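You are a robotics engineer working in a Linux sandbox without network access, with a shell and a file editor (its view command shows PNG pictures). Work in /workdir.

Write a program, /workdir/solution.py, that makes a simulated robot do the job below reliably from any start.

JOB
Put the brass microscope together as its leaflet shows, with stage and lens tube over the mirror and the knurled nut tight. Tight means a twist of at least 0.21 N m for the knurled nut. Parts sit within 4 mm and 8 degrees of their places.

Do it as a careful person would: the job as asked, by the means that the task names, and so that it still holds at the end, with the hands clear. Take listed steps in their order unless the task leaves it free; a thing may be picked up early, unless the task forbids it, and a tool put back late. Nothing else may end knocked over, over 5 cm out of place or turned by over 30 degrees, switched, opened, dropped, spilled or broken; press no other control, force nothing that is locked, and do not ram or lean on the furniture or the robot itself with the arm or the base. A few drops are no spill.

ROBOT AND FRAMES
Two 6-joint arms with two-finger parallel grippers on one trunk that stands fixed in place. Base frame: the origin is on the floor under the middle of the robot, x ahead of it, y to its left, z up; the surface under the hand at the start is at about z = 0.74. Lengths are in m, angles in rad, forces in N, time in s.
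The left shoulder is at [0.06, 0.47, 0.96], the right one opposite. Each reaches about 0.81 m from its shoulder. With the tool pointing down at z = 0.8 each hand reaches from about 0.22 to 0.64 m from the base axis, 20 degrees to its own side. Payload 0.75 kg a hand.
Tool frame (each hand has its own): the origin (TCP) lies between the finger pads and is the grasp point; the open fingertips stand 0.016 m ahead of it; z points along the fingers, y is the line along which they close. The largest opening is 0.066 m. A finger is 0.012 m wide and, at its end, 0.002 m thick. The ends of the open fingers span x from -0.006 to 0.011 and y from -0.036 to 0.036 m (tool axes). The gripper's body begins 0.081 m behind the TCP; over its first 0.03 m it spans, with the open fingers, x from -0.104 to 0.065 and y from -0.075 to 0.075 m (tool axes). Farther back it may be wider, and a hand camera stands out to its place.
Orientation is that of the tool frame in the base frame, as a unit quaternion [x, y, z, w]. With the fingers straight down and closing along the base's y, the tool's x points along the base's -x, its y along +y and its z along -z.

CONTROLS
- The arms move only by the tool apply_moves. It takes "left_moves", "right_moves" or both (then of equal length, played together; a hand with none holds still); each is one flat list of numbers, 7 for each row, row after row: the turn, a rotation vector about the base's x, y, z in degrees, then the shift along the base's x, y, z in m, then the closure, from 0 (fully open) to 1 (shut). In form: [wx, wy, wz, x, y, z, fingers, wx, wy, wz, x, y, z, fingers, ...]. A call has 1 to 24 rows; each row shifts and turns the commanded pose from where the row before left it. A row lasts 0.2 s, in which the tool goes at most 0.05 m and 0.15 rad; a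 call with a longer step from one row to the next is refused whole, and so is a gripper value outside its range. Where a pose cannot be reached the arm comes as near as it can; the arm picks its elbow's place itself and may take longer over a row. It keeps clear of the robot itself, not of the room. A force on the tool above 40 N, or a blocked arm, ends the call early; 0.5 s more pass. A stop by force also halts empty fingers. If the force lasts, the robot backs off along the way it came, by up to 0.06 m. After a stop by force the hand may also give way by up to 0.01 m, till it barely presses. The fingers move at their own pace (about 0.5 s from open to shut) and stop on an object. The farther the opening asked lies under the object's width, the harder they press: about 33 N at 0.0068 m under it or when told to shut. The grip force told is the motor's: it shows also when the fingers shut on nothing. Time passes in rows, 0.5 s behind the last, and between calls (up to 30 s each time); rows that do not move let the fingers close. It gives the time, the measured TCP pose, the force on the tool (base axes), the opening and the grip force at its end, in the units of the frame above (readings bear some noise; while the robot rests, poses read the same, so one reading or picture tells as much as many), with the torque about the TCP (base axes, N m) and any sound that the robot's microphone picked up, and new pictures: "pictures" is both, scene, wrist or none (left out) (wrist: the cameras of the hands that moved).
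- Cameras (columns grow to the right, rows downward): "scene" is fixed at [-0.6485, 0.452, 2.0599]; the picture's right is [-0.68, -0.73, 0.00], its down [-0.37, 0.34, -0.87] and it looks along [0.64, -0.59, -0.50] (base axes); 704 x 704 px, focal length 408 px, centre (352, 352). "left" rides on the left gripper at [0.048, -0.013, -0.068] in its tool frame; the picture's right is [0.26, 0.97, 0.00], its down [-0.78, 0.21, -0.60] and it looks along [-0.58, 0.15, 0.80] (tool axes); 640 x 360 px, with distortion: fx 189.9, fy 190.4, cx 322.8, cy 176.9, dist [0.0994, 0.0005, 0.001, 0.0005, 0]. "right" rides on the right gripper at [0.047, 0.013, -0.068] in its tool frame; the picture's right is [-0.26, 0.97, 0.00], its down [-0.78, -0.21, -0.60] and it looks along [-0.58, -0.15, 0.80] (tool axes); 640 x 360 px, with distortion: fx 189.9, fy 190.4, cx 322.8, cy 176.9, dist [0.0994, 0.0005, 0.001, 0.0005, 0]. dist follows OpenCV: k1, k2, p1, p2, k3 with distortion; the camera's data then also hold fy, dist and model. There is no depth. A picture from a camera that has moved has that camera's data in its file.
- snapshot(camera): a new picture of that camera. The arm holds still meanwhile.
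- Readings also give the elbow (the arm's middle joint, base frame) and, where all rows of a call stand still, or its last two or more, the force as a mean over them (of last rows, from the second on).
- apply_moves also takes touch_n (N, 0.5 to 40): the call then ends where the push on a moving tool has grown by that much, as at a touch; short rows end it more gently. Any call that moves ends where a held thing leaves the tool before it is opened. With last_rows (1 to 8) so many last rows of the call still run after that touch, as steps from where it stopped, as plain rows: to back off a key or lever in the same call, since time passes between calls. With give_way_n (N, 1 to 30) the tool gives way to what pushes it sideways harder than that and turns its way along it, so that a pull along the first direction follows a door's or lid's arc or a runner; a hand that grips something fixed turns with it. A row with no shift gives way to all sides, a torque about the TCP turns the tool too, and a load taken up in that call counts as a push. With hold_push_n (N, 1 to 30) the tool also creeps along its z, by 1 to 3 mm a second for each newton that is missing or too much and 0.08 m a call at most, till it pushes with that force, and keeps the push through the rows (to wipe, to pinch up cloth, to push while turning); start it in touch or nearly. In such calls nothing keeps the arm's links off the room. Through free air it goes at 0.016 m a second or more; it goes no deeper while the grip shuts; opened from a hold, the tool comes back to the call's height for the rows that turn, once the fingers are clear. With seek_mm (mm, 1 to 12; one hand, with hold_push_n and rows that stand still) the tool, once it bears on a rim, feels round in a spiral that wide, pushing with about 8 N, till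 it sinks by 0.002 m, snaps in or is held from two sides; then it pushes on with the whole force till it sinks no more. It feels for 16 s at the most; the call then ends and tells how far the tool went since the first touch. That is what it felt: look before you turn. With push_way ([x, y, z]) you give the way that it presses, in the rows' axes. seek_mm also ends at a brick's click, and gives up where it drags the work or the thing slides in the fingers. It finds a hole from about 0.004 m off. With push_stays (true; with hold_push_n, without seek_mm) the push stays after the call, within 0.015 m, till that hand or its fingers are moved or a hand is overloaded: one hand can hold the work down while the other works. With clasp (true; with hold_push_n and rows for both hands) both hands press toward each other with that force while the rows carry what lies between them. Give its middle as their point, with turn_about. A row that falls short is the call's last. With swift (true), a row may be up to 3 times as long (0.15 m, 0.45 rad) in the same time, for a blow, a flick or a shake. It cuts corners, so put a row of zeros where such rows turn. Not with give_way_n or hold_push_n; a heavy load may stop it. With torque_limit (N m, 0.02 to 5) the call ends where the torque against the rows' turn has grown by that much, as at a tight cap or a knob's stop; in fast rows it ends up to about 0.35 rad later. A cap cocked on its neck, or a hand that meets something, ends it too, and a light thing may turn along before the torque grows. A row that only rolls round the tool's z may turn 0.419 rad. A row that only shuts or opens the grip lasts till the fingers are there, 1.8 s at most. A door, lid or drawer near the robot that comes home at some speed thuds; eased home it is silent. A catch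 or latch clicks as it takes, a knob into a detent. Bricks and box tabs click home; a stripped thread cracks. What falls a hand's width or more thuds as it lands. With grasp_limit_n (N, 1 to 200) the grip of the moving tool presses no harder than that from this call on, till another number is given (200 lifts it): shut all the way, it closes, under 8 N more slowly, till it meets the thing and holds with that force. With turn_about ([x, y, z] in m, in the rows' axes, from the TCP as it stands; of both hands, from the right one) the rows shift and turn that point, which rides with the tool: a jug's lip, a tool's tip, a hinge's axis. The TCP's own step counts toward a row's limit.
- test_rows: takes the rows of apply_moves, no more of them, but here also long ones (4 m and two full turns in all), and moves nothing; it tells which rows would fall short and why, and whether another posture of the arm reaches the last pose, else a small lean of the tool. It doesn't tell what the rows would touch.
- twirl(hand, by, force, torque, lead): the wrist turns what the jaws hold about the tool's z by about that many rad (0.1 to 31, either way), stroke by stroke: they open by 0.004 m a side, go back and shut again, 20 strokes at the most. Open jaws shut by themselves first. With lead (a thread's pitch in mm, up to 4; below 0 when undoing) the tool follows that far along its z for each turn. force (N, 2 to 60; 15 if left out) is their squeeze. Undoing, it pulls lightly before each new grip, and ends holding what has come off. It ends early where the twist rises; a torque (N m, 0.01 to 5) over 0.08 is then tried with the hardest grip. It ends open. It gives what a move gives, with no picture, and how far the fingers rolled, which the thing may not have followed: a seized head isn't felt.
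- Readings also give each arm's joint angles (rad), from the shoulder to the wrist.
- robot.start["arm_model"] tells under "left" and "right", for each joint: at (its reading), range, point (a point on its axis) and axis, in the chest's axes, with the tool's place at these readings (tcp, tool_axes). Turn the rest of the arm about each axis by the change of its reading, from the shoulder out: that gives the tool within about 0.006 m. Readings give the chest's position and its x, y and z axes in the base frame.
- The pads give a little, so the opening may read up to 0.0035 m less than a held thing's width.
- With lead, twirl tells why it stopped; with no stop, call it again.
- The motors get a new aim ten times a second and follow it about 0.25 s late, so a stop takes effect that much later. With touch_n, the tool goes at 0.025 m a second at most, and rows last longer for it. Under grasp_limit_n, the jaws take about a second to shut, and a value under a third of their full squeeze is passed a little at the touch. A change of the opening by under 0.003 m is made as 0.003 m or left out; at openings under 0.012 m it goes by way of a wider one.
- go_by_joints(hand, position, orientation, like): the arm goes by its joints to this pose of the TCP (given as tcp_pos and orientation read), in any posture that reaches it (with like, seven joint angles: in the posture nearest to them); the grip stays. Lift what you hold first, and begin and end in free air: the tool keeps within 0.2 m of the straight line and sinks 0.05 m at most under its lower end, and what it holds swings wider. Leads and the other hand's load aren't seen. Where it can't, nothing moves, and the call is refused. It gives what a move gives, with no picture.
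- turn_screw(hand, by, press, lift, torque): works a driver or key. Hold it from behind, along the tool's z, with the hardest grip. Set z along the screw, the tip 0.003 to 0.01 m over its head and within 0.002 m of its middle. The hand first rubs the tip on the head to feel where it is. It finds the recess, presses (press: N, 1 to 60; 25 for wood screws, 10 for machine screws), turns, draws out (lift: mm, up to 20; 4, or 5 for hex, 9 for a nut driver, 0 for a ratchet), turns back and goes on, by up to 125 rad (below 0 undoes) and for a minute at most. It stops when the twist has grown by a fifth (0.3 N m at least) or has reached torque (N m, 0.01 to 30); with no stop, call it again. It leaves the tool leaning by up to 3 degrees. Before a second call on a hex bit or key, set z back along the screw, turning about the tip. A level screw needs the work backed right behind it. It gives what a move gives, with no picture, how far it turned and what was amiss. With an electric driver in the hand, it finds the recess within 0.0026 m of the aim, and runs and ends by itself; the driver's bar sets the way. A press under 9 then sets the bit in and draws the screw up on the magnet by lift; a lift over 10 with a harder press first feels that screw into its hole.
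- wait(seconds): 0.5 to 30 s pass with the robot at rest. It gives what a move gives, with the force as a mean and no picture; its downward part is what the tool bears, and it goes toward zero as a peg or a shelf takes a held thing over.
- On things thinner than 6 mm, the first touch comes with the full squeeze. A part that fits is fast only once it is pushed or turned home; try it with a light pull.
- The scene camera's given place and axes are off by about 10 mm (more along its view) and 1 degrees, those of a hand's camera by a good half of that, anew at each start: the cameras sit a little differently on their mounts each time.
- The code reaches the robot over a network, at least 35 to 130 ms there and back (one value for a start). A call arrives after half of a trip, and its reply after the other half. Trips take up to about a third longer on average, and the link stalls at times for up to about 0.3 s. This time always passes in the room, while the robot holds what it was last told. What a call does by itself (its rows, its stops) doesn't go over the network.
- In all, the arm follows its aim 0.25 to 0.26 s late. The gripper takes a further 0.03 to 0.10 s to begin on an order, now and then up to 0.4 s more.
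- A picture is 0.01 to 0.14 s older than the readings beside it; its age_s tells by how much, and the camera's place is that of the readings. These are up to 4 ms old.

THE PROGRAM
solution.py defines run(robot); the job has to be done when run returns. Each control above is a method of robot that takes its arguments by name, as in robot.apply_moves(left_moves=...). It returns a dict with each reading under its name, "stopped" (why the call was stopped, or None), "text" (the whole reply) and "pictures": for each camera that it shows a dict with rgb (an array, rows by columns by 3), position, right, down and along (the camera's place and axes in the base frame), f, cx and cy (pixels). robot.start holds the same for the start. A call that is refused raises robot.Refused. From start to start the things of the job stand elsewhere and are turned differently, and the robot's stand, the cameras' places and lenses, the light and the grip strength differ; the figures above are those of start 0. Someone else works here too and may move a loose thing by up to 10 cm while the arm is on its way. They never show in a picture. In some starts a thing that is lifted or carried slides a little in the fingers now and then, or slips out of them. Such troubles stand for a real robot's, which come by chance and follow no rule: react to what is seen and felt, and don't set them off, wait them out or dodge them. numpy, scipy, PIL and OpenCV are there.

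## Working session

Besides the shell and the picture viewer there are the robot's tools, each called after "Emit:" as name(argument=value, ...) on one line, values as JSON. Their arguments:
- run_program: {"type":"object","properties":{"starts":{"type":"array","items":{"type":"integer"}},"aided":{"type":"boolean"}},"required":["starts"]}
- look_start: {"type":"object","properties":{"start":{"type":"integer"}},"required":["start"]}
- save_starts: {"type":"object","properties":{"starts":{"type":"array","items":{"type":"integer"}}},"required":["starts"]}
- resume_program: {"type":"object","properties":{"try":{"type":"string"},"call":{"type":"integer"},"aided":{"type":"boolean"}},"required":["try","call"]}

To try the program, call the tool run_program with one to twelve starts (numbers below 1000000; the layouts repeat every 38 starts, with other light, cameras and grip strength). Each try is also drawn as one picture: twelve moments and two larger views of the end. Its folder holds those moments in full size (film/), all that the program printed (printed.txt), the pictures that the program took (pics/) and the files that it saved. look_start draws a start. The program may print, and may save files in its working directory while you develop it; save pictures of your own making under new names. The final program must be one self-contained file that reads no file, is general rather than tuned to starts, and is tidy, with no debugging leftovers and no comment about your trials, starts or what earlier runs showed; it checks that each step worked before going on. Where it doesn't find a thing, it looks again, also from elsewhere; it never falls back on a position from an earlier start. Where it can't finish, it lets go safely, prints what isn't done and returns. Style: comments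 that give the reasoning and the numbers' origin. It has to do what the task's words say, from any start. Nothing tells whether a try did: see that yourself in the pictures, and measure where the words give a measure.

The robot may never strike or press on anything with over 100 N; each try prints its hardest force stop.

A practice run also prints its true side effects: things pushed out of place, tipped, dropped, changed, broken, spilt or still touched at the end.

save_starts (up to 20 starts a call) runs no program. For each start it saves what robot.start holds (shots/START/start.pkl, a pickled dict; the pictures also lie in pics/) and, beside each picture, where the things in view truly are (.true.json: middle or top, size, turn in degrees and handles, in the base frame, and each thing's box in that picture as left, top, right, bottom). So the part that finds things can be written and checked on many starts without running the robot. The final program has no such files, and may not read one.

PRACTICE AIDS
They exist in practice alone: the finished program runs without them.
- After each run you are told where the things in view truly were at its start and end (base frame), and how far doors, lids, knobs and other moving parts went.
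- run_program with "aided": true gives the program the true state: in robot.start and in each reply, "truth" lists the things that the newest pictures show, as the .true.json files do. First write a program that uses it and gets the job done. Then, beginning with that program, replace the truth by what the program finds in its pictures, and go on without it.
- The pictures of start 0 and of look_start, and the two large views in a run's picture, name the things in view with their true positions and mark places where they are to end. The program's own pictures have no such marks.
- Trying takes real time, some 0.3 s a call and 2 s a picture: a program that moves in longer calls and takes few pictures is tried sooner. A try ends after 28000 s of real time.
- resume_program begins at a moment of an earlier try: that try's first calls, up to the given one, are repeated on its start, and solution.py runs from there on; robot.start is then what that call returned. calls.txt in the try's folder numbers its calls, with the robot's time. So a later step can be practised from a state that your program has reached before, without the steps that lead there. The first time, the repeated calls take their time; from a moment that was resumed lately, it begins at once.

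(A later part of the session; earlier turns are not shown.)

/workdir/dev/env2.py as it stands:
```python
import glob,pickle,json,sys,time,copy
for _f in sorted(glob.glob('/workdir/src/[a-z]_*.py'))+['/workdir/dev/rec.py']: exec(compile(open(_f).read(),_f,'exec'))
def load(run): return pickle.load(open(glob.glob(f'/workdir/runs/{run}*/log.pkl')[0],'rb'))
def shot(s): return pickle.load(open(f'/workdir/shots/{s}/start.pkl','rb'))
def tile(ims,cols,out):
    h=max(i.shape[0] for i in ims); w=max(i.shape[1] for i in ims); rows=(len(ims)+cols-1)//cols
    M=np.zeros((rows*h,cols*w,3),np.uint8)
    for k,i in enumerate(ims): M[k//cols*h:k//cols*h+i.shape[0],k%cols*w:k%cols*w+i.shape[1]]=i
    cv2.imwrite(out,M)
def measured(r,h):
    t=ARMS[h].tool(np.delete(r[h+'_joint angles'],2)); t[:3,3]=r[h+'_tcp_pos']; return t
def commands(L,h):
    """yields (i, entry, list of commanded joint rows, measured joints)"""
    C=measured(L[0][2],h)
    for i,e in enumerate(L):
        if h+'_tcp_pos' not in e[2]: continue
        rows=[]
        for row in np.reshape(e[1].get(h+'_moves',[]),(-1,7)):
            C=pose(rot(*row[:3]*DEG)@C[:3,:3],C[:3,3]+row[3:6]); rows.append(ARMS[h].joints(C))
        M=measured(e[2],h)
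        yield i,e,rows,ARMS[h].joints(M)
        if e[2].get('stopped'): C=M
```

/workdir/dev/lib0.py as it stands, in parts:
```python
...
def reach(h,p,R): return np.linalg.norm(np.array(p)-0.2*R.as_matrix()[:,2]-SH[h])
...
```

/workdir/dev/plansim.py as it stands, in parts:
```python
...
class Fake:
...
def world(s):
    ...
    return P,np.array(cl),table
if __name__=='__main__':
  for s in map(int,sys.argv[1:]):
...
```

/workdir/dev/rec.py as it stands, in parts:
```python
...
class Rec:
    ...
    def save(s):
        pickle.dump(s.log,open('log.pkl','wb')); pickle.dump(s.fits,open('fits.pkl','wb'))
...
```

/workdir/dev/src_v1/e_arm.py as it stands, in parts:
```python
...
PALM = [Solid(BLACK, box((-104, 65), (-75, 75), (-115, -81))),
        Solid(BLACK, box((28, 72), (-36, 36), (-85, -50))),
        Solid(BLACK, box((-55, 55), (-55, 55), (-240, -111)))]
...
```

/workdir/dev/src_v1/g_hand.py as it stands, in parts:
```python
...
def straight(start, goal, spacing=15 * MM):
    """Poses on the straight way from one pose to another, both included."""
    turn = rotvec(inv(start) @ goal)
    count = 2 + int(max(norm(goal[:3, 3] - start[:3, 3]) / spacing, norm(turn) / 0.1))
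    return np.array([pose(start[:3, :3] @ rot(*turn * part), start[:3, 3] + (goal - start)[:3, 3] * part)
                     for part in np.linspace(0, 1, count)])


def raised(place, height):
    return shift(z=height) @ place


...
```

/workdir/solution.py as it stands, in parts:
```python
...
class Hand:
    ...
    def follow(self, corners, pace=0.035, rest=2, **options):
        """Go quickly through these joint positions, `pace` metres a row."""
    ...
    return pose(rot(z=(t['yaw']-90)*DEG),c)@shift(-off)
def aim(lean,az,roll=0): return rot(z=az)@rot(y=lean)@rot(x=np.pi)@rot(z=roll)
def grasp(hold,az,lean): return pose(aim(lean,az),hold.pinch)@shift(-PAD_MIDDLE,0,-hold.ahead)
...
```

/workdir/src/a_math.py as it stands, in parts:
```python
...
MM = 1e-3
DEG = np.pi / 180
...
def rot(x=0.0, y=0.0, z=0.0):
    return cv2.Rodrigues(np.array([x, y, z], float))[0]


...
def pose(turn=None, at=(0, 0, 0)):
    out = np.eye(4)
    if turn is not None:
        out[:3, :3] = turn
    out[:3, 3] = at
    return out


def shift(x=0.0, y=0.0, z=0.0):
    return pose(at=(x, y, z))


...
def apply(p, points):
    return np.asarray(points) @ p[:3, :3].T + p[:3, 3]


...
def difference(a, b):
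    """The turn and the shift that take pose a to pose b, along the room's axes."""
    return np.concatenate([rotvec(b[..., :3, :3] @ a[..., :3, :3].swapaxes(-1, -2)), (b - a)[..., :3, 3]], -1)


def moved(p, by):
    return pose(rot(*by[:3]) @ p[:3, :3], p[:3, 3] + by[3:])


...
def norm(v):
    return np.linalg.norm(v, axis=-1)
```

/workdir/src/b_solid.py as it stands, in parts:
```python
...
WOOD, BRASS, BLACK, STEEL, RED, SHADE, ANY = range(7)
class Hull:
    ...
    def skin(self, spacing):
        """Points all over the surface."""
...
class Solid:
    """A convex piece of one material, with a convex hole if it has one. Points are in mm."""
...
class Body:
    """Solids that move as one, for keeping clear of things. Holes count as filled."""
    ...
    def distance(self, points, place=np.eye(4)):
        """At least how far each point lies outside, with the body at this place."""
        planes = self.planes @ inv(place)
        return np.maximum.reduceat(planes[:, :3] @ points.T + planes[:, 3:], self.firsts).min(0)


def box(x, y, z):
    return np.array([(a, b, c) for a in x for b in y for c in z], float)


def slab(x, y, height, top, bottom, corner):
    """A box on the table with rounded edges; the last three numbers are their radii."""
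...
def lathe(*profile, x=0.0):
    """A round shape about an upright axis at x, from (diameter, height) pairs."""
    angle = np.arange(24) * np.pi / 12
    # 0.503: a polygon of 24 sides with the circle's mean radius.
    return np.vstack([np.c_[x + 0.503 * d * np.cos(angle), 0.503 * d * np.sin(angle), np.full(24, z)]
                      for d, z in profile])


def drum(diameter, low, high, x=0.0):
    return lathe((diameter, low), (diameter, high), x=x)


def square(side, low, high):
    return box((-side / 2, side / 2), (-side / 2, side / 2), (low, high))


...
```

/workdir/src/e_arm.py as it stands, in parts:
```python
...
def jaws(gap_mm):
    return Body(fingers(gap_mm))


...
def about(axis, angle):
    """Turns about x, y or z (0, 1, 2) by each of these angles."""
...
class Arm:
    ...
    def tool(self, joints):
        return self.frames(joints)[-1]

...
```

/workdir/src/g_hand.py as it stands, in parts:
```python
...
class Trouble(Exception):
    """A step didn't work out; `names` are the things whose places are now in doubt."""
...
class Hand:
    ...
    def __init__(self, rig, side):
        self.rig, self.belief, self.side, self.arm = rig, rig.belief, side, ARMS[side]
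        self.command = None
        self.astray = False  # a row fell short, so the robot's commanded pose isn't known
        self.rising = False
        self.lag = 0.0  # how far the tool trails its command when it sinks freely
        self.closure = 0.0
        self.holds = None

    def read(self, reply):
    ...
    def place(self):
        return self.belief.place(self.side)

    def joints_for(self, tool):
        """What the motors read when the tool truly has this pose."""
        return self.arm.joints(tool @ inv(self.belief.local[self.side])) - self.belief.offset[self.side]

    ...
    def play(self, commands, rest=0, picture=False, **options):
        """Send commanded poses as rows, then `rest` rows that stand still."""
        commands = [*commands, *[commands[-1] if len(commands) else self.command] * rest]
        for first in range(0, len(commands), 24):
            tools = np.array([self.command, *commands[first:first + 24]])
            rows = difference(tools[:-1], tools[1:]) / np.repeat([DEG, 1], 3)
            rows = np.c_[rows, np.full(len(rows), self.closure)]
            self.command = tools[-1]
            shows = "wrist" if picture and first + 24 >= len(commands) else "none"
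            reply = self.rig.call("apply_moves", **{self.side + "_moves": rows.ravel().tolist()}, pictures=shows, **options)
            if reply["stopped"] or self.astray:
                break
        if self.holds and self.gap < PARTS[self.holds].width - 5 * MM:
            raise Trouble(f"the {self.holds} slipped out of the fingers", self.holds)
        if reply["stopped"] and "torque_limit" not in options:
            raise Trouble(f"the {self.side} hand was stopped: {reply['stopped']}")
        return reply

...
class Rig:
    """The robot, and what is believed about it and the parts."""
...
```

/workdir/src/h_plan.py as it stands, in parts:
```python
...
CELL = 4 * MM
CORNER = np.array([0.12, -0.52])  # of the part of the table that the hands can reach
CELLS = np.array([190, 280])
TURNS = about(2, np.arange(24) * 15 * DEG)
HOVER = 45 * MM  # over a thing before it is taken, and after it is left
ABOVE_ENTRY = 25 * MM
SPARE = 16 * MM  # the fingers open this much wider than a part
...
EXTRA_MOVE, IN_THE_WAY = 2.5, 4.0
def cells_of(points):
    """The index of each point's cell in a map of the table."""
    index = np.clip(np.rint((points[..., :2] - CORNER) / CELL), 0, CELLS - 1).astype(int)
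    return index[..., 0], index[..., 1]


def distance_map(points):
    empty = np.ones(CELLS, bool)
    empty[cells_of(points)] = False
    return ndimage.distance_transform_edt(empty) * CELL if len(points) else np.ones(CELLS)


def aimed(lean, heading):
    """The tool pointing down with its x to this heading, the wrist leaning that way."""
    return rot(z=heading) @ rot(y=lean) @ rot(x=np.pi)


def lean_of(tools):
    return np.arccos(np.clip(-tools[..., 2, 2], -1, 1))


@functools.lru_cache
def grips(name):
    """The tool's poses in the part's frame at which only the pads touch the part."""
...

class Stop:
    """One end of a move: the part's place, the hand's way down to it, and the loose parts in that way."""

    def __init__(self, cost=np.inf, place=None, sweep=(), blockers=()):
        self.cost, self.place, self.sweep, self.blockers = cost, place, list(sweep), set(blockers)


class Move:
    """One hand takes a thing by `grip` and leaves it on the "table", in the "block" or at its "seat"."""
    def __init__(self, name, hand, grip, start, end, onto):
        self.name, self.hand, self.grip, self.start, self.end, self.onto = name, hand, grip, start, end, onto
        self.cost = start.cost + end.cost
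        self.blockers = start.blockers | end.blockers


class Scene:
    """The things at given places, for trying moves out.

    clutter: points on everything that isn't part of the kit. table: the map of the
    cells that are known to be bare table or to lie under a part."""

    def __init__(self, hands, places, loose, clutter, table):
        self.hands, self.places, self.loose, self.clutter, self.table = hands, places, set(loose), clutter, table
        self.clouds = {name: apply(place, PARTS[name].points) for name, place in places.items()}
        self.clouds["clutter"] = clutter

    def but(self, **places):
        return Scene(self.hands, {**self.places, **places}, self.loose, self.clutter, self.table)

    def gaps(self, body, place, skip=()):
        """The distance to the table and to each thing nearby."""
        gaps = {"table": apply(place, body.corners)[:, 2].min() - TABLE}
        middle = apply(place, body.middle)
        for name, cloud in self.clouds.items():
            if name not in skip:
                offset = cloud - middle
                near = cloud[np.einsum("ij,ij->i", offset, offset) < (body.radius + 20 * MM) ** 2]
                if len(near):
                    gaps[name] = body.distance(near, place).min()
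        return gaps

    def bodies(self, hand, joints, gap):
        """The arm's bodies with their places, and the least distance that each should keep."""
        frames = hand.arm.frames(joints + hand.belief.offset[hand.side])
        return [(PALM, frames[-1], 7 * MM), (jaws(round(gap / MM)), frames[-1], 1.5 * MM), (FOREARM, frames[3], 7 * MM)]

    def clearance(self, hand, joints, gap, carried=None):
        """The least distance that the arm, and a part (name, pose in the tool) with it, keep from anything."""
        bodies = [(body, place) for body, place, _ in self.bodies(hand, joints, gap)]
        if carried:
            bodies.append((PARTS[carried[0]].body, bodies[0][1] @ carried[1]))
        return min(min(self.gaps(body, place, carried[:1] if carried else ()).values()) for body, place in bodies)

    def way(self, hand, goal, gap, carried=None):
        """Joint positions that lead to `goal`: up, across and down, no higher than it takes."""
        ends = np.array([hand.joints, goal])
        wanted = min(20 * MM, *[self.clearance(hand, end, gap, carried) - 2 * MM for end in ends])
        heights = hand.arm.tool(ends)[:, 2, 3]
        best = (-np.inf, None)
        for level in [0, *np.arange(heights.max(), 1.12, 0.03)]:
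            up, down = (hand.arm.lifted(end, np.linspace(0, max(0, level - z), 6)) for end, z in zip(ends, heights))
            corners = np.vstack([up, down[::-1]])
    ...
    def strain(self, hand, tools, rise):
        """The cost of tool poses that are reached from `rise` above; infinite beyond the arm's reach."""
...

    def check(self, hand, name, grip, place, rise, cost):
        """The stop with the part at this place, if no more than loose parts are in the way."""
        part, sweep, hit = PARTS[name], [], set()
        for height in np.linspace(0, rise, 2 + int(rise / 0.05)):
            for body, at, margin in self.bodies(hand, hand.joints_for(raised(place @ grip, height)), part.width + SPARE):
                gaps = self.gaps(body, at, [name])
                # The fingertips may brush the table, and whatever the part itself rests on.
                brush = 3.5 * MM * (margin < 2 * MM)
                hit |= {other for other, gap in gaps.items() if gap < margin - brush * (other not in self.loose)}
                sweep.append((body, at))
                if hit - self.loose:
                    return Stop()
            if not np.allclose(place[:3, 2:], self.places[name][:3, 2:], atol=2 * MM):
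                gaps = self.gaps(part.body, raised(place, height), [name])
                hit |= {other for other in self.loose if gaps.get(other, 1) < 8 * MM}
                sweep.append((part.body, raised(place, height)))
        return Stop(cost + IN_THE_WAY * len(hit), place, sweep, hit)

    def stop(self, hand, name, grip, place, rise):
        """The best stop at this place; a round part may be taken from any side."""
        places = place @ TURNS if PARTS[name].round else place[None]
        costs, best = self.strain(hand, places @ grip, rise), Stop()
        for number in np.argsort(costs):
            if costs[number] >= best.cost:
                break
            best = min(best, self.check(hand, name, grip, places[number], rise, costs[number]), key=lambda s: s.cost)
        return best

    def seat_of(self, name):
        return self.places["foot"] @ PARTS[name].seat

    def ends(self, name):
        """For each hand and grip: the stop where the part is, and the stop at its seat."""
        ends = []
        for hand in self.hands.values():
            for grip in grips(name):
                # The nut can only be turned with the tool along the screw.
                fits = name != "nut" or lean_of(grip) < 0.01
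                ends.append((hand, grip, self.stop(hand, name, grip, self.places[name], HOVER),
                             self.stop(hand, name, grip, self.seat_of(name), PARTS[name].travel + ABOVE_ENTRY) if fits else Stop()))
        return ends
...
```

```bash
cd /workdir; mkdir -p dev/src_v2; cp src/*.py dev/src_v2/; cat > src/d_parts.py <<'EOF'


# ------------------------------------------------------------------ the kit
# All sizes are in mm and were measured in pictures of the parts. A part's frame
# is the one it has in the microscope: z up, x from the post towards the mirror,
# the origin at its lowest level.
TABLE = 0.74
OPTICAL_AXIS = 60.0  # from the post


class Hold:
    """A way to pinch a part: the point between the pads, `depth` behind the fingertips, and the opening there.

    sides: the headings that the tool's x may have in the part's frame. A hold that
    isn't firm will do for moving the part about, but not for fitting it."""

    def __init__(self, pinch, depth, width, sides=(0,), firm=True):
        self.pinch, self.depth, self.width = np.multiply(pinch, MM), depth * MM, width * MM
        self.sides, self.firm = np.multiply(sides, DEG), firm


class Part:
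    """A thing's shape, the ways to hold it and its place in the microscope.

    seat: where its origin ends in the foot's frame. base: the part that takes it.
    travel: how far it goes down from the first touch to the seat."""

    def __init__(self, solids, holds=(), seat=(0, 0, 0), base="foot", travel=0, round=False):
        self.solids, self.body, self.holds, self.round = solids, Body(solids), holds, round
        self.seat, self.base, self.travel = pose(at=np.multiply(seat, MM)), base, travel * MM
        points = np.vstack([solid.hull.skin(4 * MM) for solid in solids])
        self.points = points[np.unique(np.rint(points / (5 * MM)), axis=0, return_index=True)[1]]
        self.height = points[:, 2].max()
        self.rests = [shift(z=TABLE)]


def on_swivel(points):
    """The mirror's disc leans by 40 degrees about an axis 32.6 mm above the peg's end."""
    return points @ rot(y=40 * DEG).T + (0, 0, 32.6)


PARTS = {
    "foot": Part([
        Solid(BLACK, slab((-24.1, 22.7), (-49.7, 49.7), 16.9, 4.2, 8, 5.3)),
        *[Solid(BLACK, slab((12.7, 110.3), y, 18.9, 8, 8.8, 5.9)) for y in ((27.2, 50), (-50, -27.2))],
        Solid(BLACK, box((51.2, 68.8), (-30, 30), (0, 4.8))),
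        Solid(BRASS, drum(17.8, 4.8, 19.5, OPTICAL_AXIS), drum(6.8, 5.8, 19.5, OPTICAL_AXIS)),
        Solid(BRASS, drum(35.8, 18.9, 20.8)),
        Solid(BRASS, drum(23, 20.8, 60.1)),
        Solid(BRASS, drum(33.5, 60.1, 63.4)),
        Solid(STEEL, np.vstack([square(11.9, 63.4, 130.7), square(7.5, 131.2, 132.6)])),
        Solid(STEEL, lathe((7.5, 132.6), (7.5, 147.7), (5.9, 148.5))),
    ], [Hold((0, 0, 78), 10, 11.9, (0, 90, 180, 270))]),
    "block": Part([
        Solid(RED, box((-85, 85), (-30, 30), (0, 33.5))),
        *[Solid(SHADE, drum(d, 32.5, 33.6, x)) for d, x in ((10, 56), (19.8, 0), (24.9, -55))],
    ]),
    "mirror": Part([
        Solid(BRASS, drum(6.5, 0, 14)),
        Solid(BRASS, box((-5.7, 5.7), (-19.3, 19.3), (14, 15.6))),
        *[Solid(BRASS, box((-5.7, 5.7), (side * 17.3, side * 19.3), (15.6, 38.4))) for side in (1, -1)],
        Solid(BRASS, on_swivel(drum(33, -2, 2))),
        Solid(ANY, on_swivel(drum(30, 0, 2.2))),
    ], [Hold((0, 0, 30), 11, 38.5, (0, 180))], seat=(OPTICAL_AXIS, 0, 6), travel=13.5),
    "stage": Part([
        Solid(BLACK, square(25.5, 0, 17.9), square(12.3, 0, 17.9)),
        Solid(BLACK, box((12.75, 24.1), (-13, 13), (0, 4.4))),
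        Solid(BLACK, box((24.1, 92), (-35, 35), (0, 4.5)), drum(15.3, 0, 4.5, OPTICAL_AXIS)),
        *[Solid(STEEL, box((35.4, 74.1), (side * 21.6, side * 26.5), (4.5, 5.6))) for side in (1, -1)],
    ], [Hold((0, 0, 14), 7.5, 25.5, (90, 270)), Hold((1, 0, 11), 9, 25.5, (0, 180), firm=False),
        Hold((0, 0, 14), 7.5, 36, (45, 135, 225, 315), firm=False)], seat=(0, 0, 63.7), travel=84.8),
    "column": Part([
        Solid(BRASS, drum(24.8, 0, 34.3), drum(17.2, 0, 34.3)),
    ], [Hold((0, 0, 20), 11, 24.8)], seat=(0, 0, 81.7), travel=66.8, round=True),
    "arm": Part([
        Solid(BRASS, square(25.5, 0, 17.7), square(12.3, 0, 17.7)),
        Solid(BRASS, box((12.75, 44.5), (-6.6, 6.6), (2.6, 14.9))),
        Solid(BRASS, drum(33.8, 0, 24, OPTICAL_AXIS), drum(23.9, 0, 24, OPTICAL_AXIS)),
    ], [Hold((1, 0, 11), 9, 25.5, (0, 180)),
        Hold((OPTICAL_AXIS, 0, 14), 10, 33.8, (0, 25, 50, 130, 155, 180, 205, 230, 310, 335), firm=False)],
        seat=(0, 0, 115.8), travel=32.7),
    # The nut's seat is where it meets the thread.
    "nut": Part([
        Solid(BRASS, drum(29.6, 4.3, 15), drum(7.9, 4.3, 15)),
        Solid(BRASS, drum(16, 0, 4.3), drum(7.9, 0, 4.3)),
    ], [Hold((0, 0, 11), 6.5, 29.6)], seat=(0, 0, 141), travel=7.5, round=True),
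    "tube": Part([
        Solid(STEEL, drum(12.2, 0, 16.1)),
        Solid(BRASS, lathe((16.7, 16.1), (23.4, 19.9), (23.4, 56.4))),
        Solid(BLACK, drum(33, 56.4, 60.8)),
        Solid(BRASS, drum(23.4, 60.8, 111), drum(18.8, 81, 111)),
    ], [Hold((0, 0, 90), 12, 23.4)], seat=(OPTICAL_AXIS, 0, 83.4), base="arm", travel=56.4, round=True),
    "eyepiece": Part([
        Solid(STEEL, drum(17.6, 0, 20.6)),
        Solid(BLACK, drum(26.3, 20.6, 32.3)),
        Solid(STEEL, drum(9.9, 31.3, 32.4)),
    ], [Hold((0, 0, 27), 8, 26.3)], seat=(OPTICAL_AXIS, 0, 173.8), base="tube", travel=20.6, round=True),
}
PEG_HOLE = shift(56 * MM, 0, 20 * MM)  # where the mirror stands in the block
THREAD = 7.3 * MM  # how far the nut is screwed down
ORDER = ("mirror", "stage", "column", "arm", "nut", "tube", "eyepiece")  # the leaflet's
EOF
python3 - <<'EOF'
s=open('/workdir/src/h_plan.py').read()
a=s.index('@functools.lru_cache\ndef grips'); b=s.index('class Stop:')
s=s[:a]+'''class Grip:
    """The tool's pose in a part's frame, and the opening there."""

    def __init__(self, tool, width, firm=True):
        self.tool, self.width, self.firm = tool, width, firm


@functools.lru_cache
def grips(name):
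    """The grips at which only the pads touch the part."""
    part = PARTS[name]
    every = [Grip(pose(aimed(lean * DEG, side), hold.pinch) @ shift(*(0, 0, hold.depth) - FINGERTIP), hold.width, hold.firm)
             for hold in part.holds for side in hold.sides for lean in range(-135, 140, 5 if hold.firm else 10)]
    return [grip for grip in every if PALM.distance(part.points, grip.tool).min() > 3 * MM
            and jaws(round(grip.width / MM)).distance(part.points, grip.tool).min() > -1.5 * MM]


# The nut is turned with the tool's own axis on the screw, and the fingertips 6 mm above the nut's underside.
TURNING_GRIP = Grip(pose(aimed(0, 0), (0, 0, 6 * MM + FINGERTIP[2])), PARTS["nut"].holds[0].width)


'''+s[b:]
a=s.index('class Scene:'); b=s.index('    def gaps(')
s=s[:a]+'''class Scene:
    """The things at given places, for trying moves out.

    clutter: points on everything that isn't part of the kit. table: the map of the
    cells that are known to be bare table or to lie under a part."""

    def __init__(self, hands, places, clutter, table):
        self.hands, self.places, self.clutter, self.table = hands, places, clutter, table
        self.clouds = {name: apply(place, PARTS[name].points) for name, place in places.items()}
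        self.loose = {name for name in ORDER if name in places and self.clouds[name][:, 2].min() < TABLE + 3 * MM}
        self.clouds["clutter"] = clutter

    def but(self, **places):
        return Scene(self.hands, {**self.places, **places}, self.clutter, self.table)

    def at_turn_of(self, name):
        return self.but(**{other: self.seat_of(other) for other in ORDER[:ORDER.index(name)]})

    def seat_of(self, name):
        return self.places["foot"] @ PARTS[name].seat

    def seated(self, name):
        """Within about two thirds of what the job allows; the rest is left for errors of measuring."""
        if name not in self.places or any(hand.holds == name for hand in self.hands.values()):
            return False
        off = difference(self.seat_of(name), self.places[name])
        if name == "nut":
            off[5] -= np.clip(off[5], -THREAD, 0)
        turn = np.arccos(min(1, self.places[name][2, 2])) if PARTS[name].round else norm(off[:3])
        return norm(off[3:]) < 2.8 * MM and turn < 5 * DEG

    def lift_for(self, name):
        """How far a thing has to go straight up from where it is to be free."""
        if name == "foot":
            return 2 * HOVER
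        off = (self.places[name] - self.seat_of(name))[:3, 3]
        return max(HOVER, PARTS[name].travel + ABOVE_ENTRY - off[2]) if norm(off[:2]) < 8 * MM < off[2] + 0.02 else HOVER

'''+s[b:]
a=s.index('    def check('); 
s=s[:a]+'''    def check(self, hand, name, grip, place, rise, cost):
        """The stop with the part at this place, if no more than loose parts are in the way."""
        part, sweep, hit = PARTS[name], [], set()
        for height in np.linspace(0, rise, 2 + int(rise / 0.05)):
            joints = hand.joints_for(raised(place @ grip.tool, height))
            for body, at, margin in self.bodies(hand, joints, grip.width + SPARE):
                gaps = self.gaps(body, at, [name])
                # The fingertips may brush the table, and whatever the part itself rests on.
                brush = 3.5 * MM * (margin < 2 * MM)
                hit |= {other for other, gap in gaps.items() if gap < margin - brush * (other not in self.loose)}
                sweep.append((body, at))
                if hit - self.loose:
                    return Stop()
            if not np.allclose(place[:3, 2:], self.places[name][:3, 2:], atol=2 * MM):
                gaps = self.gaps(part.body, raised(place, height), [name])
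                hit |= {other for other in self.loose if gaps.get(other, 1) < 8 * MM}
                sweep.append((part.body, raised(place, height)))
        return Stop(cost + IN_THE_WAY * len(hit) + (0 if grip.firm else 0.5), place, sweep, hit)

    def stop(self, hand, name, grip, place, rise):
        """The best stop at this place; a round part may be taken from any side."""
        places = place @ TURNS if PARTS[name].round else place[None]
        costs, best = self.strain(hand, places @ grip.tool, rise), Stop()
        for number in np.argsort(costs):
            if costs[number] >= best.cost:
                break
            best = min(best, self.check(hand, name, grip, places[number], rise, costs[number]), key=cost_of)
        return best

    def takes(self, name):
        """Each hand and grip that can take the part, with the stop there."""
        for hand in self.hands.values():
            if hand.holds == name:
                yield hand, hand.grip, Stop(0, self.places[name])
                return
        for hand in self.hands.values():
            for grip in grips(name):
                stop = self.stop(hand, name, grip, self.places[name], self.lift_for(name))
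                if stop.cost < np.inf:
                    yield hand, grip, stop

    def fitting(self, hand, name, grip):
        """The stop at the part's seat."""
        return self.stop(hand, name, grip, self.seat_of(name), PARTS[name].travel + ABOVE_ENTRY) if grip.firm else Stop()

    def spots(self, name):
        """Places where the part can be left for a while: the poses, what they are on and their costs."""
        part = PARTS[name]
        spots = []
        if name == "mirror":
            spots += [(self.seat_of(name) @ turn, "seat", 0.5) for turn in TURNS]
            if "block" in self.places:
                spots += [(self.places["block"] @ PEG_HOLE @ turn, "block", 0.0) for turn in TURNS]
        taken = distance_map(np.vstack([cloud for other, cloud in self.clouds.items() if other != name]))
        room = np.minimum(taken, ndimage.distance_transform_edt(self.table) * CELL)
        grid = CORNER + CELL * np.stack(np.meshgrid(*[np.arange(0, n, 7) for n in CELLS]), -1).reshape(-1, 2)
        grid = grid[room[cells_of(grid)] > 28 * MM]
        tilt = np.arccos(np.clip(self.places[name][2, 2], -1, 1))
        for rest in part.rests if name != "mirror" else []:
            # A part is only laid on its side as a step from upside down towards upright.
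            if rest[2, 2] < 0.99 and np.arccos(rest[2, 2]) > tilt - 20 * DEG:
                continue
            for turn in TURNS[:1] if part.round and rest[2, 2] > 0.99 else TURNS[::2]:
                base = turn @ rest
                base[:2, 3] -= apply(base, part.holds[0].pinch)[:2]
                outline = apply(base, part.points[::1 + len(part.points) // 40])[:, :2]
                free = room[cells_of(grid[:, None] + outline)].min(1)
                to_work = norm(grid - apply(self.places["foot"], (0.04, 0, 0))[:2])
                costs = (30 * np.maximum(0, 35 * MM - free) + norm(grid - self.places[name][:2, 3])
                         + 100 * part.height * np.maximum(0, 0.17 - to_work))
                spots += [(shift(*at) @ base, "table", cost) for at, cost in zip(grid[free > 16 * MM], costs[free > 16 * MM])]
        return spots

    def relay(self, name, takes, keep_clear=(), later=None):
        """The best move to a spot from which the part can go on to its seat in the `later` scene; None if there is none."""
        part, spots, later = PARTS[name], self.spots(name), later or self.at_turn_of(name)
        if not spots or not takes:
            return None
        places, own = np.array([spot[0] for spot in spots]), np.array([spot[2] for spot in spots])
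        spins = TURNS[::2] if part.round else TURNS[:1]
        fits = [(hand, grip, later.fitting(hand, name, grip)) for hand in self.hands.values() for grip in grips(name)]
        legs = (self, takes), (later, [each for each in fits if each[2].cost < np.inf])
        costs = [np.array([self.strain(hand, places[:, None] @ (spins @ grip.tool), HOVER).min(1) + stop.cost
                           for hand, grip, stop in ends]).reshape(-1, len(spots)) for _, ends in legs]
        # Without a next move in sight, it helps to bring the part nearer to upright, and to between the hands.
        aimless = 12 + 6 * np.arccos(np.clip(places[:, 2, 2], -1, 1)) + 5 * norm(places[:, :2, 3] - (0.33, 0))
        hopes = own + costs[0].min(0) + np.minimum(costs[1].min(0, initial=np.inf), aimless)
        best, least, tried = None, np.inf, 0
        for spot in np.argsort(hopes):
            if hopes[spot] >= least - 0.05 or tried > 80:
                break
            points = apply(places[spot], part.points)
            if any(body.distance(points, at).min() < 20 * MM for body, at in keep_clear):
                continue
            tried += 1
            now, onward = (min((Move(name, hand, grip, stop, scene.stop(hand, name, grip, places[spot], HOVER), spots[spot][1])
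                                for hand, grip, stop in (ends[number] for number in np.argsort(cost[:, spot])[:6])),
                               key=cost_of, default=Stop()) for (scene, ends), cost in zip(legs, costs))
            total = own[spot] + now.cost + min(onward.cost, aimless[spot])
            if total < least:
                best, least = now, total
        if best:
            best.cost = least + EXTRA_MOVE
        return best

    def plan(self, name):
        """The first move of the cheapest way to bring a part to its seat, or None."""
        takes = list(self.takes(name))
        best = min((Move(name, hand, grip, stop, self.fitting(hand, name, grip), "seat") for hand, grip, stop in takes),
                   key=cost_of, default=Stop())
        if best.cost > EXTRA_MOVE + 0.5:
            best = min(best, self.relay(name, takes) or best, key=cost_of)
        return best if best.cost < np.inf else None

    def unblocked(self, move, keep_clear=(), depth=3):
        """The move itself, or first the one that takes a loose part out of its way."""
        if move is None or not move.blockers:
            return move
        if depth == 0:
            return None
        keep_clear = [*keep_clear, *move.sweep]
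        after = self.but(**{move.name: move.end.place})
        moves = [self.relay(name, list(self.takes(name)), keep_clear, after.at_turn_of(name)) for name in sorted(move.blockers)]
        best = min(filter(None, moves), key=lambda each: (len(each.blockers), each.cost), default=None)
        return self.unblocked(best, keep_clear, depth - 1)

    def with_foresight(self, move):
        """The move itself, or first the one that fetches a part which it would put out of reach."""
        after = self.but(**{move.name: move.end.place})
        for name in sorted(self.loose - {move.name} - move.blockers):
            if not any(after.takes(name)):
                early = self.unblocked(self.relay(name, list(self.takes(name)), move.sweep, after.at_turn_of(name)), move.sweep)
                if early:
                    return early
        return self.unblocked(move)

    def turning_room(self, hand, foot):
        """A hand's joint room, with the tool upright over the post of a foot at these places."""
        tools = foot[..., None, :, :] @ PARTS["nut"].seat @ TURNS[::6] @ TURNING_GRIP.tool
        return hand.arm.room(hand.joints_for(raised(tools, 0.03))).max(-1)

    def slide(self, goal):
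        """The best way to slide the foot to this place by its post."""
        start, best, every = self.places["foot"], Stop(), grips("foot")
        way = straight(start, goal, 0.02, 12 * DEG)
        for hand in self.hands.values():
            costs = self.strain(hand, way[[0, -1], None] @ np.array([grip.tool for grip in every]), 2 * HOVER).sum(0)
            for number in np.argsort(costs)[:6]:
                if costs[number] < best.cost:
                    stops = [self.check(hand, "foot", every[number], place, 2 * HOVER, 0) for place in way]
                    if all(stop.cost < np.inf for stop in stops):
                        blockers = set().union(*[stop.blockers for stop in stops])
                        end = Stop(costs[number] + IN_THE_WAY * len(blockers), goal, sum([stop.sweep for stop in stops], []), blockers)
                        best = min(best, Move("foot", hand, every[number], Stop(0, start), end, "table"), key=cost_of)
        return best

    def plan_foot(self):
        """Where the foot should stand: the move that slides it there, or None if it stands well.

        Far from both shoulders the tool can't stand upright over the post, as the nut needs it to."""
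        start = self.places["foot"]
        steps = np.arange(-10, 11) * 0.02
        goals = np.array([moved(start, np.array([0, 0, turn * DEG, x, y, 0])) for x in steps for y in steps
                          for turn in (0, -15, 15, -30, 30, 45)])
        room = np.max([self.turning_room(hand, goals) for hand in self.hands.values()], 0)
        goals, room = goals[room > 0.17], room[room > 0.17]
        whole = difference(np.broadcast_to(start, goals.shape), goals)
        outline = PARTS["foot"].points[PARTS["foot"].points[:, 2] < 12 * MM][::4]
        ways = np.stack([apply(moved(start, by * part), outline) for by in whole for part in np.linspace(0.2, 1, 5)])
        swept = cells_of(ways.reshape(len(goals), -1, 3))
        costs = 6 * norm(whole[:, 3:]) + 0.5 * np.abs(whole[:, 2]) + 8 * np.maximum(0, 0.3 - room)
        costs += np.where(norm(whole) > 1e-6, EXTRA_MOVE / 2 + np.where(self.table[swept].all(1), 0, np.inf), 0)
        in_the_way = np.zeros(len(goals))
        for name, cloud in self.clouds.items():
            if name in self.loose or name in ("block", "clutter"):
                distances = distance_map(cloud)
                limit = min(12 * MM, distances[cells_of(apply(start, outline))].min() - 1 * MM)
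                in_the_way += np.where(distances[swept].min(1) < limit, IN_THE_WAY if name in self.loose else np.inf, 0)
        hopes = costs + in_the_way + self.mirror_hopes(goals)
        best, least = None, np.inf
        for number in np.argsort(hopes)[:25]:
            if hopes[number] >= least - 0.3:
                break
            move = self.slide(goals[number]) if norm(whole[number]) > 1e-6 else Stop(0)
            total = costs[number] + move.cost
            if total < least:
                # Parts that are in the foot's way will have been moved by then.
                mirror = self.but(foot=goals[number], **{name: shift(z=-1) for name in move.blockers}).plan("mirror")
                total += mirror.cost if mirror else 50
            if total < least:
                best, least = move, total
        if best is None:
            raise Trouble("there is no place for the foot where a hand can turn the nut")
        return best if isinstance(best, Move) else None

    def mirror_hopes(self, feet):
        """Roughly what the mirror's move costs for a foot at each of these places."""
        seats, hopes = feet @ PARTS["mirror"].seat, np.full(len(feet), EXTRA_MOVE + 2.0)
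        for hand in self.hands.values():
            for grip in grips("mirror"):
                # Only a wrist that leans well away from the post clears it.
                if grip.tool[0, 2] < -0.4:
                    taking = self.strain(hand, self.places["mirror"] @ grip.tool, HOVER)
                    hopes = np.minimum(hopes, taking + self.strain(hand, seats @ grip.tool, HOVER))
        return hopes
'''
s=s.replace('''        self.blockers = start.blockers | end.blockers
''','''        self.blockers, self.sweep = start.blockers | end.blockers, start.sweep + end.sweep


def cost_of(choice):
    return choice.cost
''')
open('/workdir/src/h_plan.py','w').write(s)
s=open('/workdir/src/g_hand.py').read()
s=s.replace("        self.holds = None\n","        self.holds = self.grip = None\n").replace("self.gap < PARTS[self.holds].width - 5 * MM","self.gap < min(hold.width for hold in PARTS[self.holds].holds) - 5 * MM")
open('/workdir/src/g_hand.py','w').write(s)
s=open('/workdir/dev/plansim.py').read()
s=s[:s.index("if __name__")]+'''
def simulate(s,seed=0):
    t0=time.time(); rig=Rig(Fake(shot(s))); P,cl,table=world(s); out=[]; foot_ok=False
    rng=np.random.default_rng(seed*100+s)
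    for n in ORDER:
        if n not in P or (seed and n!='mirror' and rng.random()<0.3):
            base=P.get(n,pose(None,(0.35,P['foot'][1,3]-0.2,TABLE)))
            for k in range(100):
                T=shift(*rng.uniform(-0.07,0.07,2))@base@about(2,rng.uniform(-1,1)); pts=apply(T,PARTS[n].points)
                if table[cells_of(pts)].all() and distance_map(np.vstack([cl]+[apply(P[o],PARTS[o].points) for o in P if o!=n]))[cells_of(pts)].min()>0.015: P[n]=T; break
    try:
      for k in range(25):
        S=Scene(rig.hands,dict(P),cl,table)
        m=None
        if not foot_ok:
            m=S.plan_foot()
            if m is None: foot_ok=True
        if m is None:
            n=next((n for n in ORDER if not S.seated(n)),None)
            if n is None: break
            m=S.plan(n)
            if m is None: out.append('NOPLAN '+n); P[n]=S.seat_of(n); continue
        want=m; m=S.with_foresight(m)
        if m is None: out.append(f'BLOCKED {want.name} by {want.blockers}'); break
        d=difference(P[m.name],m.end.place); P[m.name]=m.end.place; final=m.name!='foot' and Scene(rig.hands,P,cl,table).seated(m.name); T=m.end.place@m.grip.tool
        out.append(f"{m.hand.side[0].upper()}:{m.name[:3]}{'' if final or m.name=='foot' else '>'+m.onto}{'' if m.grip.firm else '~'}/{lean_of(T)/DEG:.0f}{'^' if T[2,0]>0.01 else ''}"+(f'({d[3]*100:.0f},{d[4]*100:.0f},{d[2]/DEG:.0f})' if m.name=='foot' else ''))
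        if m.name=='foot': foot_ok=True
      else: out.append('LOOP')
    except Trouble as e: out.append('TROUBLE '+str(e))
    print(s,f'{time.time()-t0:.0f}s',' '.join(out),flush=True)
if __name__=='__main__':
    for a in sys.argv[1:]: simulate(*map(int,a.split('.')))
'''
open('/workdir/dev/plansim.py','w').write(s)
EOF
export OMP_NUM_THREADS=1 OPENBLAS_NUM_THREADS=1; python3 dev/plansim.py $(seq 0 18) > /tmp/p1.txt 2>&1 & python3 dev/plansim.py $(seq 19 37) > /tmp/p2.txt 2>&1; wait; cat /tmp/p1.txt /tmp/p2.txt
```

```text
0 2s L:foo/15(-6,0,45) R:mir/35 L:sta/5 L:col/5 L:arm/0 L:nut/40 L:tub/35 L:eye/30
1 2s L:foo/15(-6,0,45) R:mir/25 L:sta/5 L:col/25 L:arm/5 L:nut/10^ L:tub/10 R:eye/25
2 9s L:foo/5(-2,0,45) R:mir>block/0 R:mir/25 L:sta>table/5^ L:sta/0 L:col/0 L:arm/0 L:nut/0 R:tub/25 R:eye/25
3 12s L:foo/0(0,0,30) R:mir>block/15^ L:mir/25 L:sta/0 L:col/0 L:arm>table~/15 L:arm/0 L:nut/20 L:tub/10 L:eye/0
4 13s R:arm>table/0 R:foo/40(-12,-6,0) R:mir/25 L:sta>table/0 R:sta/0 R:col/30 R:arm/0 L:nut/30 R:tub/0 R:eye/0
5 10s R:foo/30(-8,-6,0) R:mir/50^ L:sta>table/10^ R:sta/5^ R:col/0 L:arm>table/0 R:arm/0 R:nut/5^ R:tub/10 R:eye/0
6 3s L:foo/15(-6,0,45) R:mir/25 L:sta/10 L:col/25 L:arm/5 L:nut/15 L:tub/10 L:eye/10^
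7 5s R:foo/20(-2,-6,0) R:mir/25 NOPLAN stage R:col/5 L:arm>table~/15 R:arm/10 R:nut/0 R:tub/0 R:eye/15^
8 2s L:foo/15(-4,2,15) L:mir/25 L:sta/0 R:col/40 L:arm/0 R:nut/40 R:tub/35 R:eye/45^
9 2s L:foo/15(-8,-2,0) L:mir/25 L:sta/0 L:col/5 L:arm/25 L:nut/30 L:tub/35 L:eye/0
10 3s L:col>table/20 L:foo/50(-16,6,45) R:mir/25 L:sta/0 L:col/0 L:arm/10 R:nut/40 R:tub/30 L:eye/35^
11 3s L:mir/25 L:sta/10 L:col/5 NOPLAN arm L:nut/5 L:tub/30 L:eye/25
12 3s L:foo/0(0,2,0) R:mir>block/25 L:mir/25 L:sta/10^ L:col/20 L:arm/0 L:nut/25 L:tub/0 L:eye/0
13 6s R:foo/30(-10,6,15) R:mir/40 L:sta/5 R:col/20 L:arm>table~/35 L:nut>table/10 L:arm/5 L:nut/5 R:tub/30 R:eye/15
14 5s L:foo/25(-14,-2,30) R:mir/25 L:sta/0 L:col/0 L:arm/15 R:nut/25 R:tub/25 R:eye/20
15 5s L:foo/25(-6,4,30) R:mir/25 L:sta/35 L:col/20^ L:arm/5 L:nut/15^ R:tub/30 R:eye/25
16 3s L:foo/25(-12,0,15) R:mir/25 L:sta/40 R:col/15 L:arm/0 R:nut/15 L:tub/35 R:eye/10
17 21s L:eye>table/35 L:foo/5(-2,0,30) R:mir>block/0 L:mir/25 L:sta/0 NOPLAN column L:arm/5 R:nut>table/0 L:nut/25 L:tub/5 L:eye/0
18 2s L:foo/15(-6,0,45) R:mir/25 L:sta/5 L:col/25 L:arm/10 L:nut/10^ R:tub/25 L:eye/15
19 9s L:foo/0(-2,-4,30) R:mir>block/35 L:mir/25 L:sta/0 L:col/20 L:arm/20^ NOPLAN nut L:tub/0 L:eye/10
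20 8s L:foo/35(-12,4,15) R:mir/25 L:sta/0 R:col/35 L:arm>table~/25 L:arm/0 R:nut/30^ R:tub/25 NOPLAN eyepiece
21 3s R:foo/35(-6,10,45) R:mir/25 L:sta/0 L:col/15 R:arm/30 R:nut/35 R:tub/25 L:eye/30
22 3s L:foo/15(-6,0,45) R:mir/25 L:sta/5 R:col/35 L:arm/0 NOPLAN nut L:tub/10 R:eye/25
23 2s L:foo/25(-8,2,15) R:mir/25 L:sta/5^ L:col/10 L:arm/5^ R:nut/25 R:tub/20 L:eye/15
24 11s L:foo/40(-16,4,0) R:mir>block/0 R:mir/25 L:sta/0 L:col/0 L:arm/0 R:nut/25 L:tub/5 R:eye/25
25 3s R:foo/30(-6,-6,-30) R:mir/45 L:sta>table/0 R:sta/20 R:col/5 L:arm/35^ R:nut/20 R:tub/30 R:eye/10
26 4s L:foo/15(-10,-4,45) R:mir/25 L:sta/5 R:col/40 L:arm>table~/25 L:arm/5 L:nut/15^ L:tub/40 L:eye/25
27 4s L:foo/25(-4,8,15) R:mir/45^ L:sta/5 L:col/0 L:arm/10 R:nut/25 L:tub/20 L:eye/40^
28 4s L:foo/25(-12,0,15) R:mir/25 L:sta/0 L:col/30 L:arm/0 L:nut/15 L:tub/15 R:eye/35
29 2s L:foo/15(-6,0,45) R:mir/25 L:sta/0 R:col/35 L:arm/5 L:nut/10^ L:tub/20 R:eye/25
30 3s L:mir/25 L:sta/5^ L:col/0 L:arm/0 R:nut>table/30 L:nut/5 L:tub/5 L:eye/15
31 11s L:foo/25(-10,2,15) R:mir>block/0 R:mir/25 L:sta/0 R:col/25 L:arm/30 R:tub>table/0 R:nut/25 R:tub/20 R:eye/20
32 3s L:tub>table/10 L:foo/50(-16,4,45) R:mir/25 NOPLAN stage R:col/35 L:arm/5 L:nut/30^ L:tub/10 R:eye/40
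33 4s L:foo/25(-4,6,45) R:mir/25 L:sta/5 L:col/5 L:arm>table~/25 L:arm/10 R:nut/40 R:tub/30 R:eye/30
34 9s L:foo/5(-2,0,30) R:mir>block/0 L:mir/25 L:sta/0 L:col/15 L:arm/0 L:nut/0 L:tub/15 NOPLAN eyepiece
35 6s L:foo/15(-6,2,45) R:mir>block/25 R:mir/40^ L:sta/10 L:col/10 L:arm/30 R:nut>table/5 L:nut/10 L:tub/5 L:eye/5^
36 3s L:mir>block/5 L:mir/25 L:sta/0 L:col/15 L:arm/15^ L:nut/15 L:tub/30 L:eye/35
37 11s L:foo/25(-10,2,30) L:tub>table/0 R:mir/30 L:sta/15 R:col/40 L:arm>table~/25^ L:arm/0 L:nut/20 L:tub/5 L:eye/5
```

```bash
cd /workdir; python3 - <<'EOF'
s=open('dev/rec.py').read()
s=s[:s.index('def aim(lean')]
open('dev/rec.py','w').write(s)
EOF
cat > dev/e10.py <<'EOF'

def run(robot):
    R=Rec(robot)
    try:
        rig=Rig(R); L,Rh=rig.hands['left'],rig.hands['right']
        def go(h,T): h.follow(np.linspace(h.joints,h.joints_for(T),80)); print(h.side,difference(T,h.place)*U)
        # the right camera looks level along +y
        Tr=pose(aimed(50*DEG,-np.pi/2),(0.30,-0.12,1.06)); go(Rh,Tr)
        for a in (0,45,90,135,180,225,270):
            go(L,pose(aimed(0,(180-a+135)*DEG),(0.30,0.13,0.99)))
            R.snapshot(camera='right')
        R.snapshot(camera='scene')
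    finally: R.save()
EOF
cat src/[a-z]_*.py dev/rec.py dev/e10.py > solution.py
```

```text
Traceback (most recent call last):
  File "<stdin>", line 2, in <module>
ValueError: substring not found
```

Emit:
run_program(starts=[2], aided=true)

```text
start 2: the program ran to its end; ended at 42 s after 19 calls; force stops 0; side effects: none; picture: runs/014_start2/film.png
truly, at the start (base frame, m): swivel mirror middle [0.43, -0.136, 0.784], turned -57.0 degrees; microscope stage middle [0.355, 0.299, 0.749], turned 134.0 degrees; brass column middle [0.398, 0.198, 0.757], turned -122.0 degrees; microscope arm middle [0.476, 0.268, 0.752], turned -146.0 degrees; lens tube middle [0.323, -0.162, 0.795], turned 64.0 degrees; black eyepiece middle [0.498, -0.006, 0.756], turned -49.0 degrees; knurled nut middle [0.26, 0.086, 0.747], turned -38.0 degrees; optics block middle [0.483, -0.119, 0.757], turned -72.0 degrees; microscope foot middle [0.413, 0.085, 0.814], turned -90.0 degrees; red plug middle [0.374, -0.297, 0.747], turned 0.0 degrees; green plug middle [0.219, -0.307, 0.747], turned 0.0 degrees; blue plug middle [0.324, -0.357, 0.747], turned 0.0 degrees; yellow plug middle [0.269, -0.352, 0.747], turned 0.0 degrees; microscope leaflet middle [0.711, 0.052, 0.873], turned -97.0 degrees
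truly, at the end (base frame, m): swivel mirror middle [0.43, -0.136, 0.784], turned -57.0 degrees; microscope stage middle [0.355, 0.299, 0.749], turned 134.0 degrees; brass column middle [0.398, 0.198, 0.757], turned -122.0 degrees; microscope arm middle [0.476, 0.268, 0.752], turned -146.0 degrees; lens tube middle [0.323, -0.162, 0.795], turned 64.0 degrees; black eyepiece middle [0.498, -0.006, 0.756], turned -49.0 degrees; knurled nut middle [0.26, 0.086, 0.747], turned -38.0 degrees; microscope foot middle [0.413, 0.085, 0.814], turned -90.0 degrees; optics block middle [0.483, -0.119, 0.757], turned -72.0 degrees; red plug middle [0.374, -0.297, 0.747], turned 0.0 degrees; yellow plug middle [0.269, -0.352, 0.747], turned 0.0 degrees; blue plug middle [0.324, -0.357, 0.747], turned 0.0 degrees; microscope leaflet middle [0.711, 0.052, 0.873], turned -97.0 degrees
right [ 0.71  0.57  0.86 -1.3  -0.2  11.3 ]
left [ 1.43 -0.12  0.79  0.9   1.8   8.  ]
left [ 1.47 -0.56 -0.42 -0.    3.9   2.6 ]
left [ 1.13 -0.8   0.4   0.2   1.7   2.4 ]
left [ 0.3   0.01  0.31 -0.5   1.4  -0.6 ]
left [-0.04  1.08  0.29 -1.7   2.2  -0.6 ]
left [ 0.34  1.72  0.46 -0.7   4.8   1.5 ]
left [1.37 1.96 0.93 0.6  4.7  2.4 ]
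```

```bash
cd /workdir; tail -c 600 dev/rec.py; export OMP_NUM_THREADS=1; cat > /tmp/h.py <<'EOF'
exec(open('/workdir/dev/env2.py').read())
L=load('014'); ims=[]
for i,e in enumerate(L):
    if e[0]=='snapshot' and 'right' in e[2]['pictures']:
        p=e[2]['pictures']['right']; im=p['rgb'][:,:,::-1].copy(); im=np.uint8(255*(im/255.)**0.55)
        ims.append(cv2.resize(im[0:260,190:490],None,fx=1.6,fy=1.6,interpolation=cv2.INTER_CUBIC))
tile(ims,4,'/workdir/pics/hand.png')
EOF
python3 /tmp/h.py
```

```text
d((name,kw,r,s.tag)); s.note(r); s.last=r
            if r.get('stopped') or any('reach' in k for k in r): print('   STOP',len(s.log)-1,name,r.get('stopped'),[r[k] for k in r if 'reach' in k])
            return r
        return f
    def save(s):
        pickle.dump(s.log,open('log.pkl','wb')); pickle.dump(s.fits,open('fits.pkl','wb'))
def true_pose(name,t):
    off={'foot':43.1,'stage':39.6,'arm':32.1}.get(name,0)*MM
    c=np.array(t['centre']); c[2]=0.74 if name!='mirror' and abs(t['foot_top_z'][0]-0.74)<0.0015 else t['foot_top_z'][0]
    return pose(rot(z=(t['yaw']-90)*DEG),c)@shift(-off)
```

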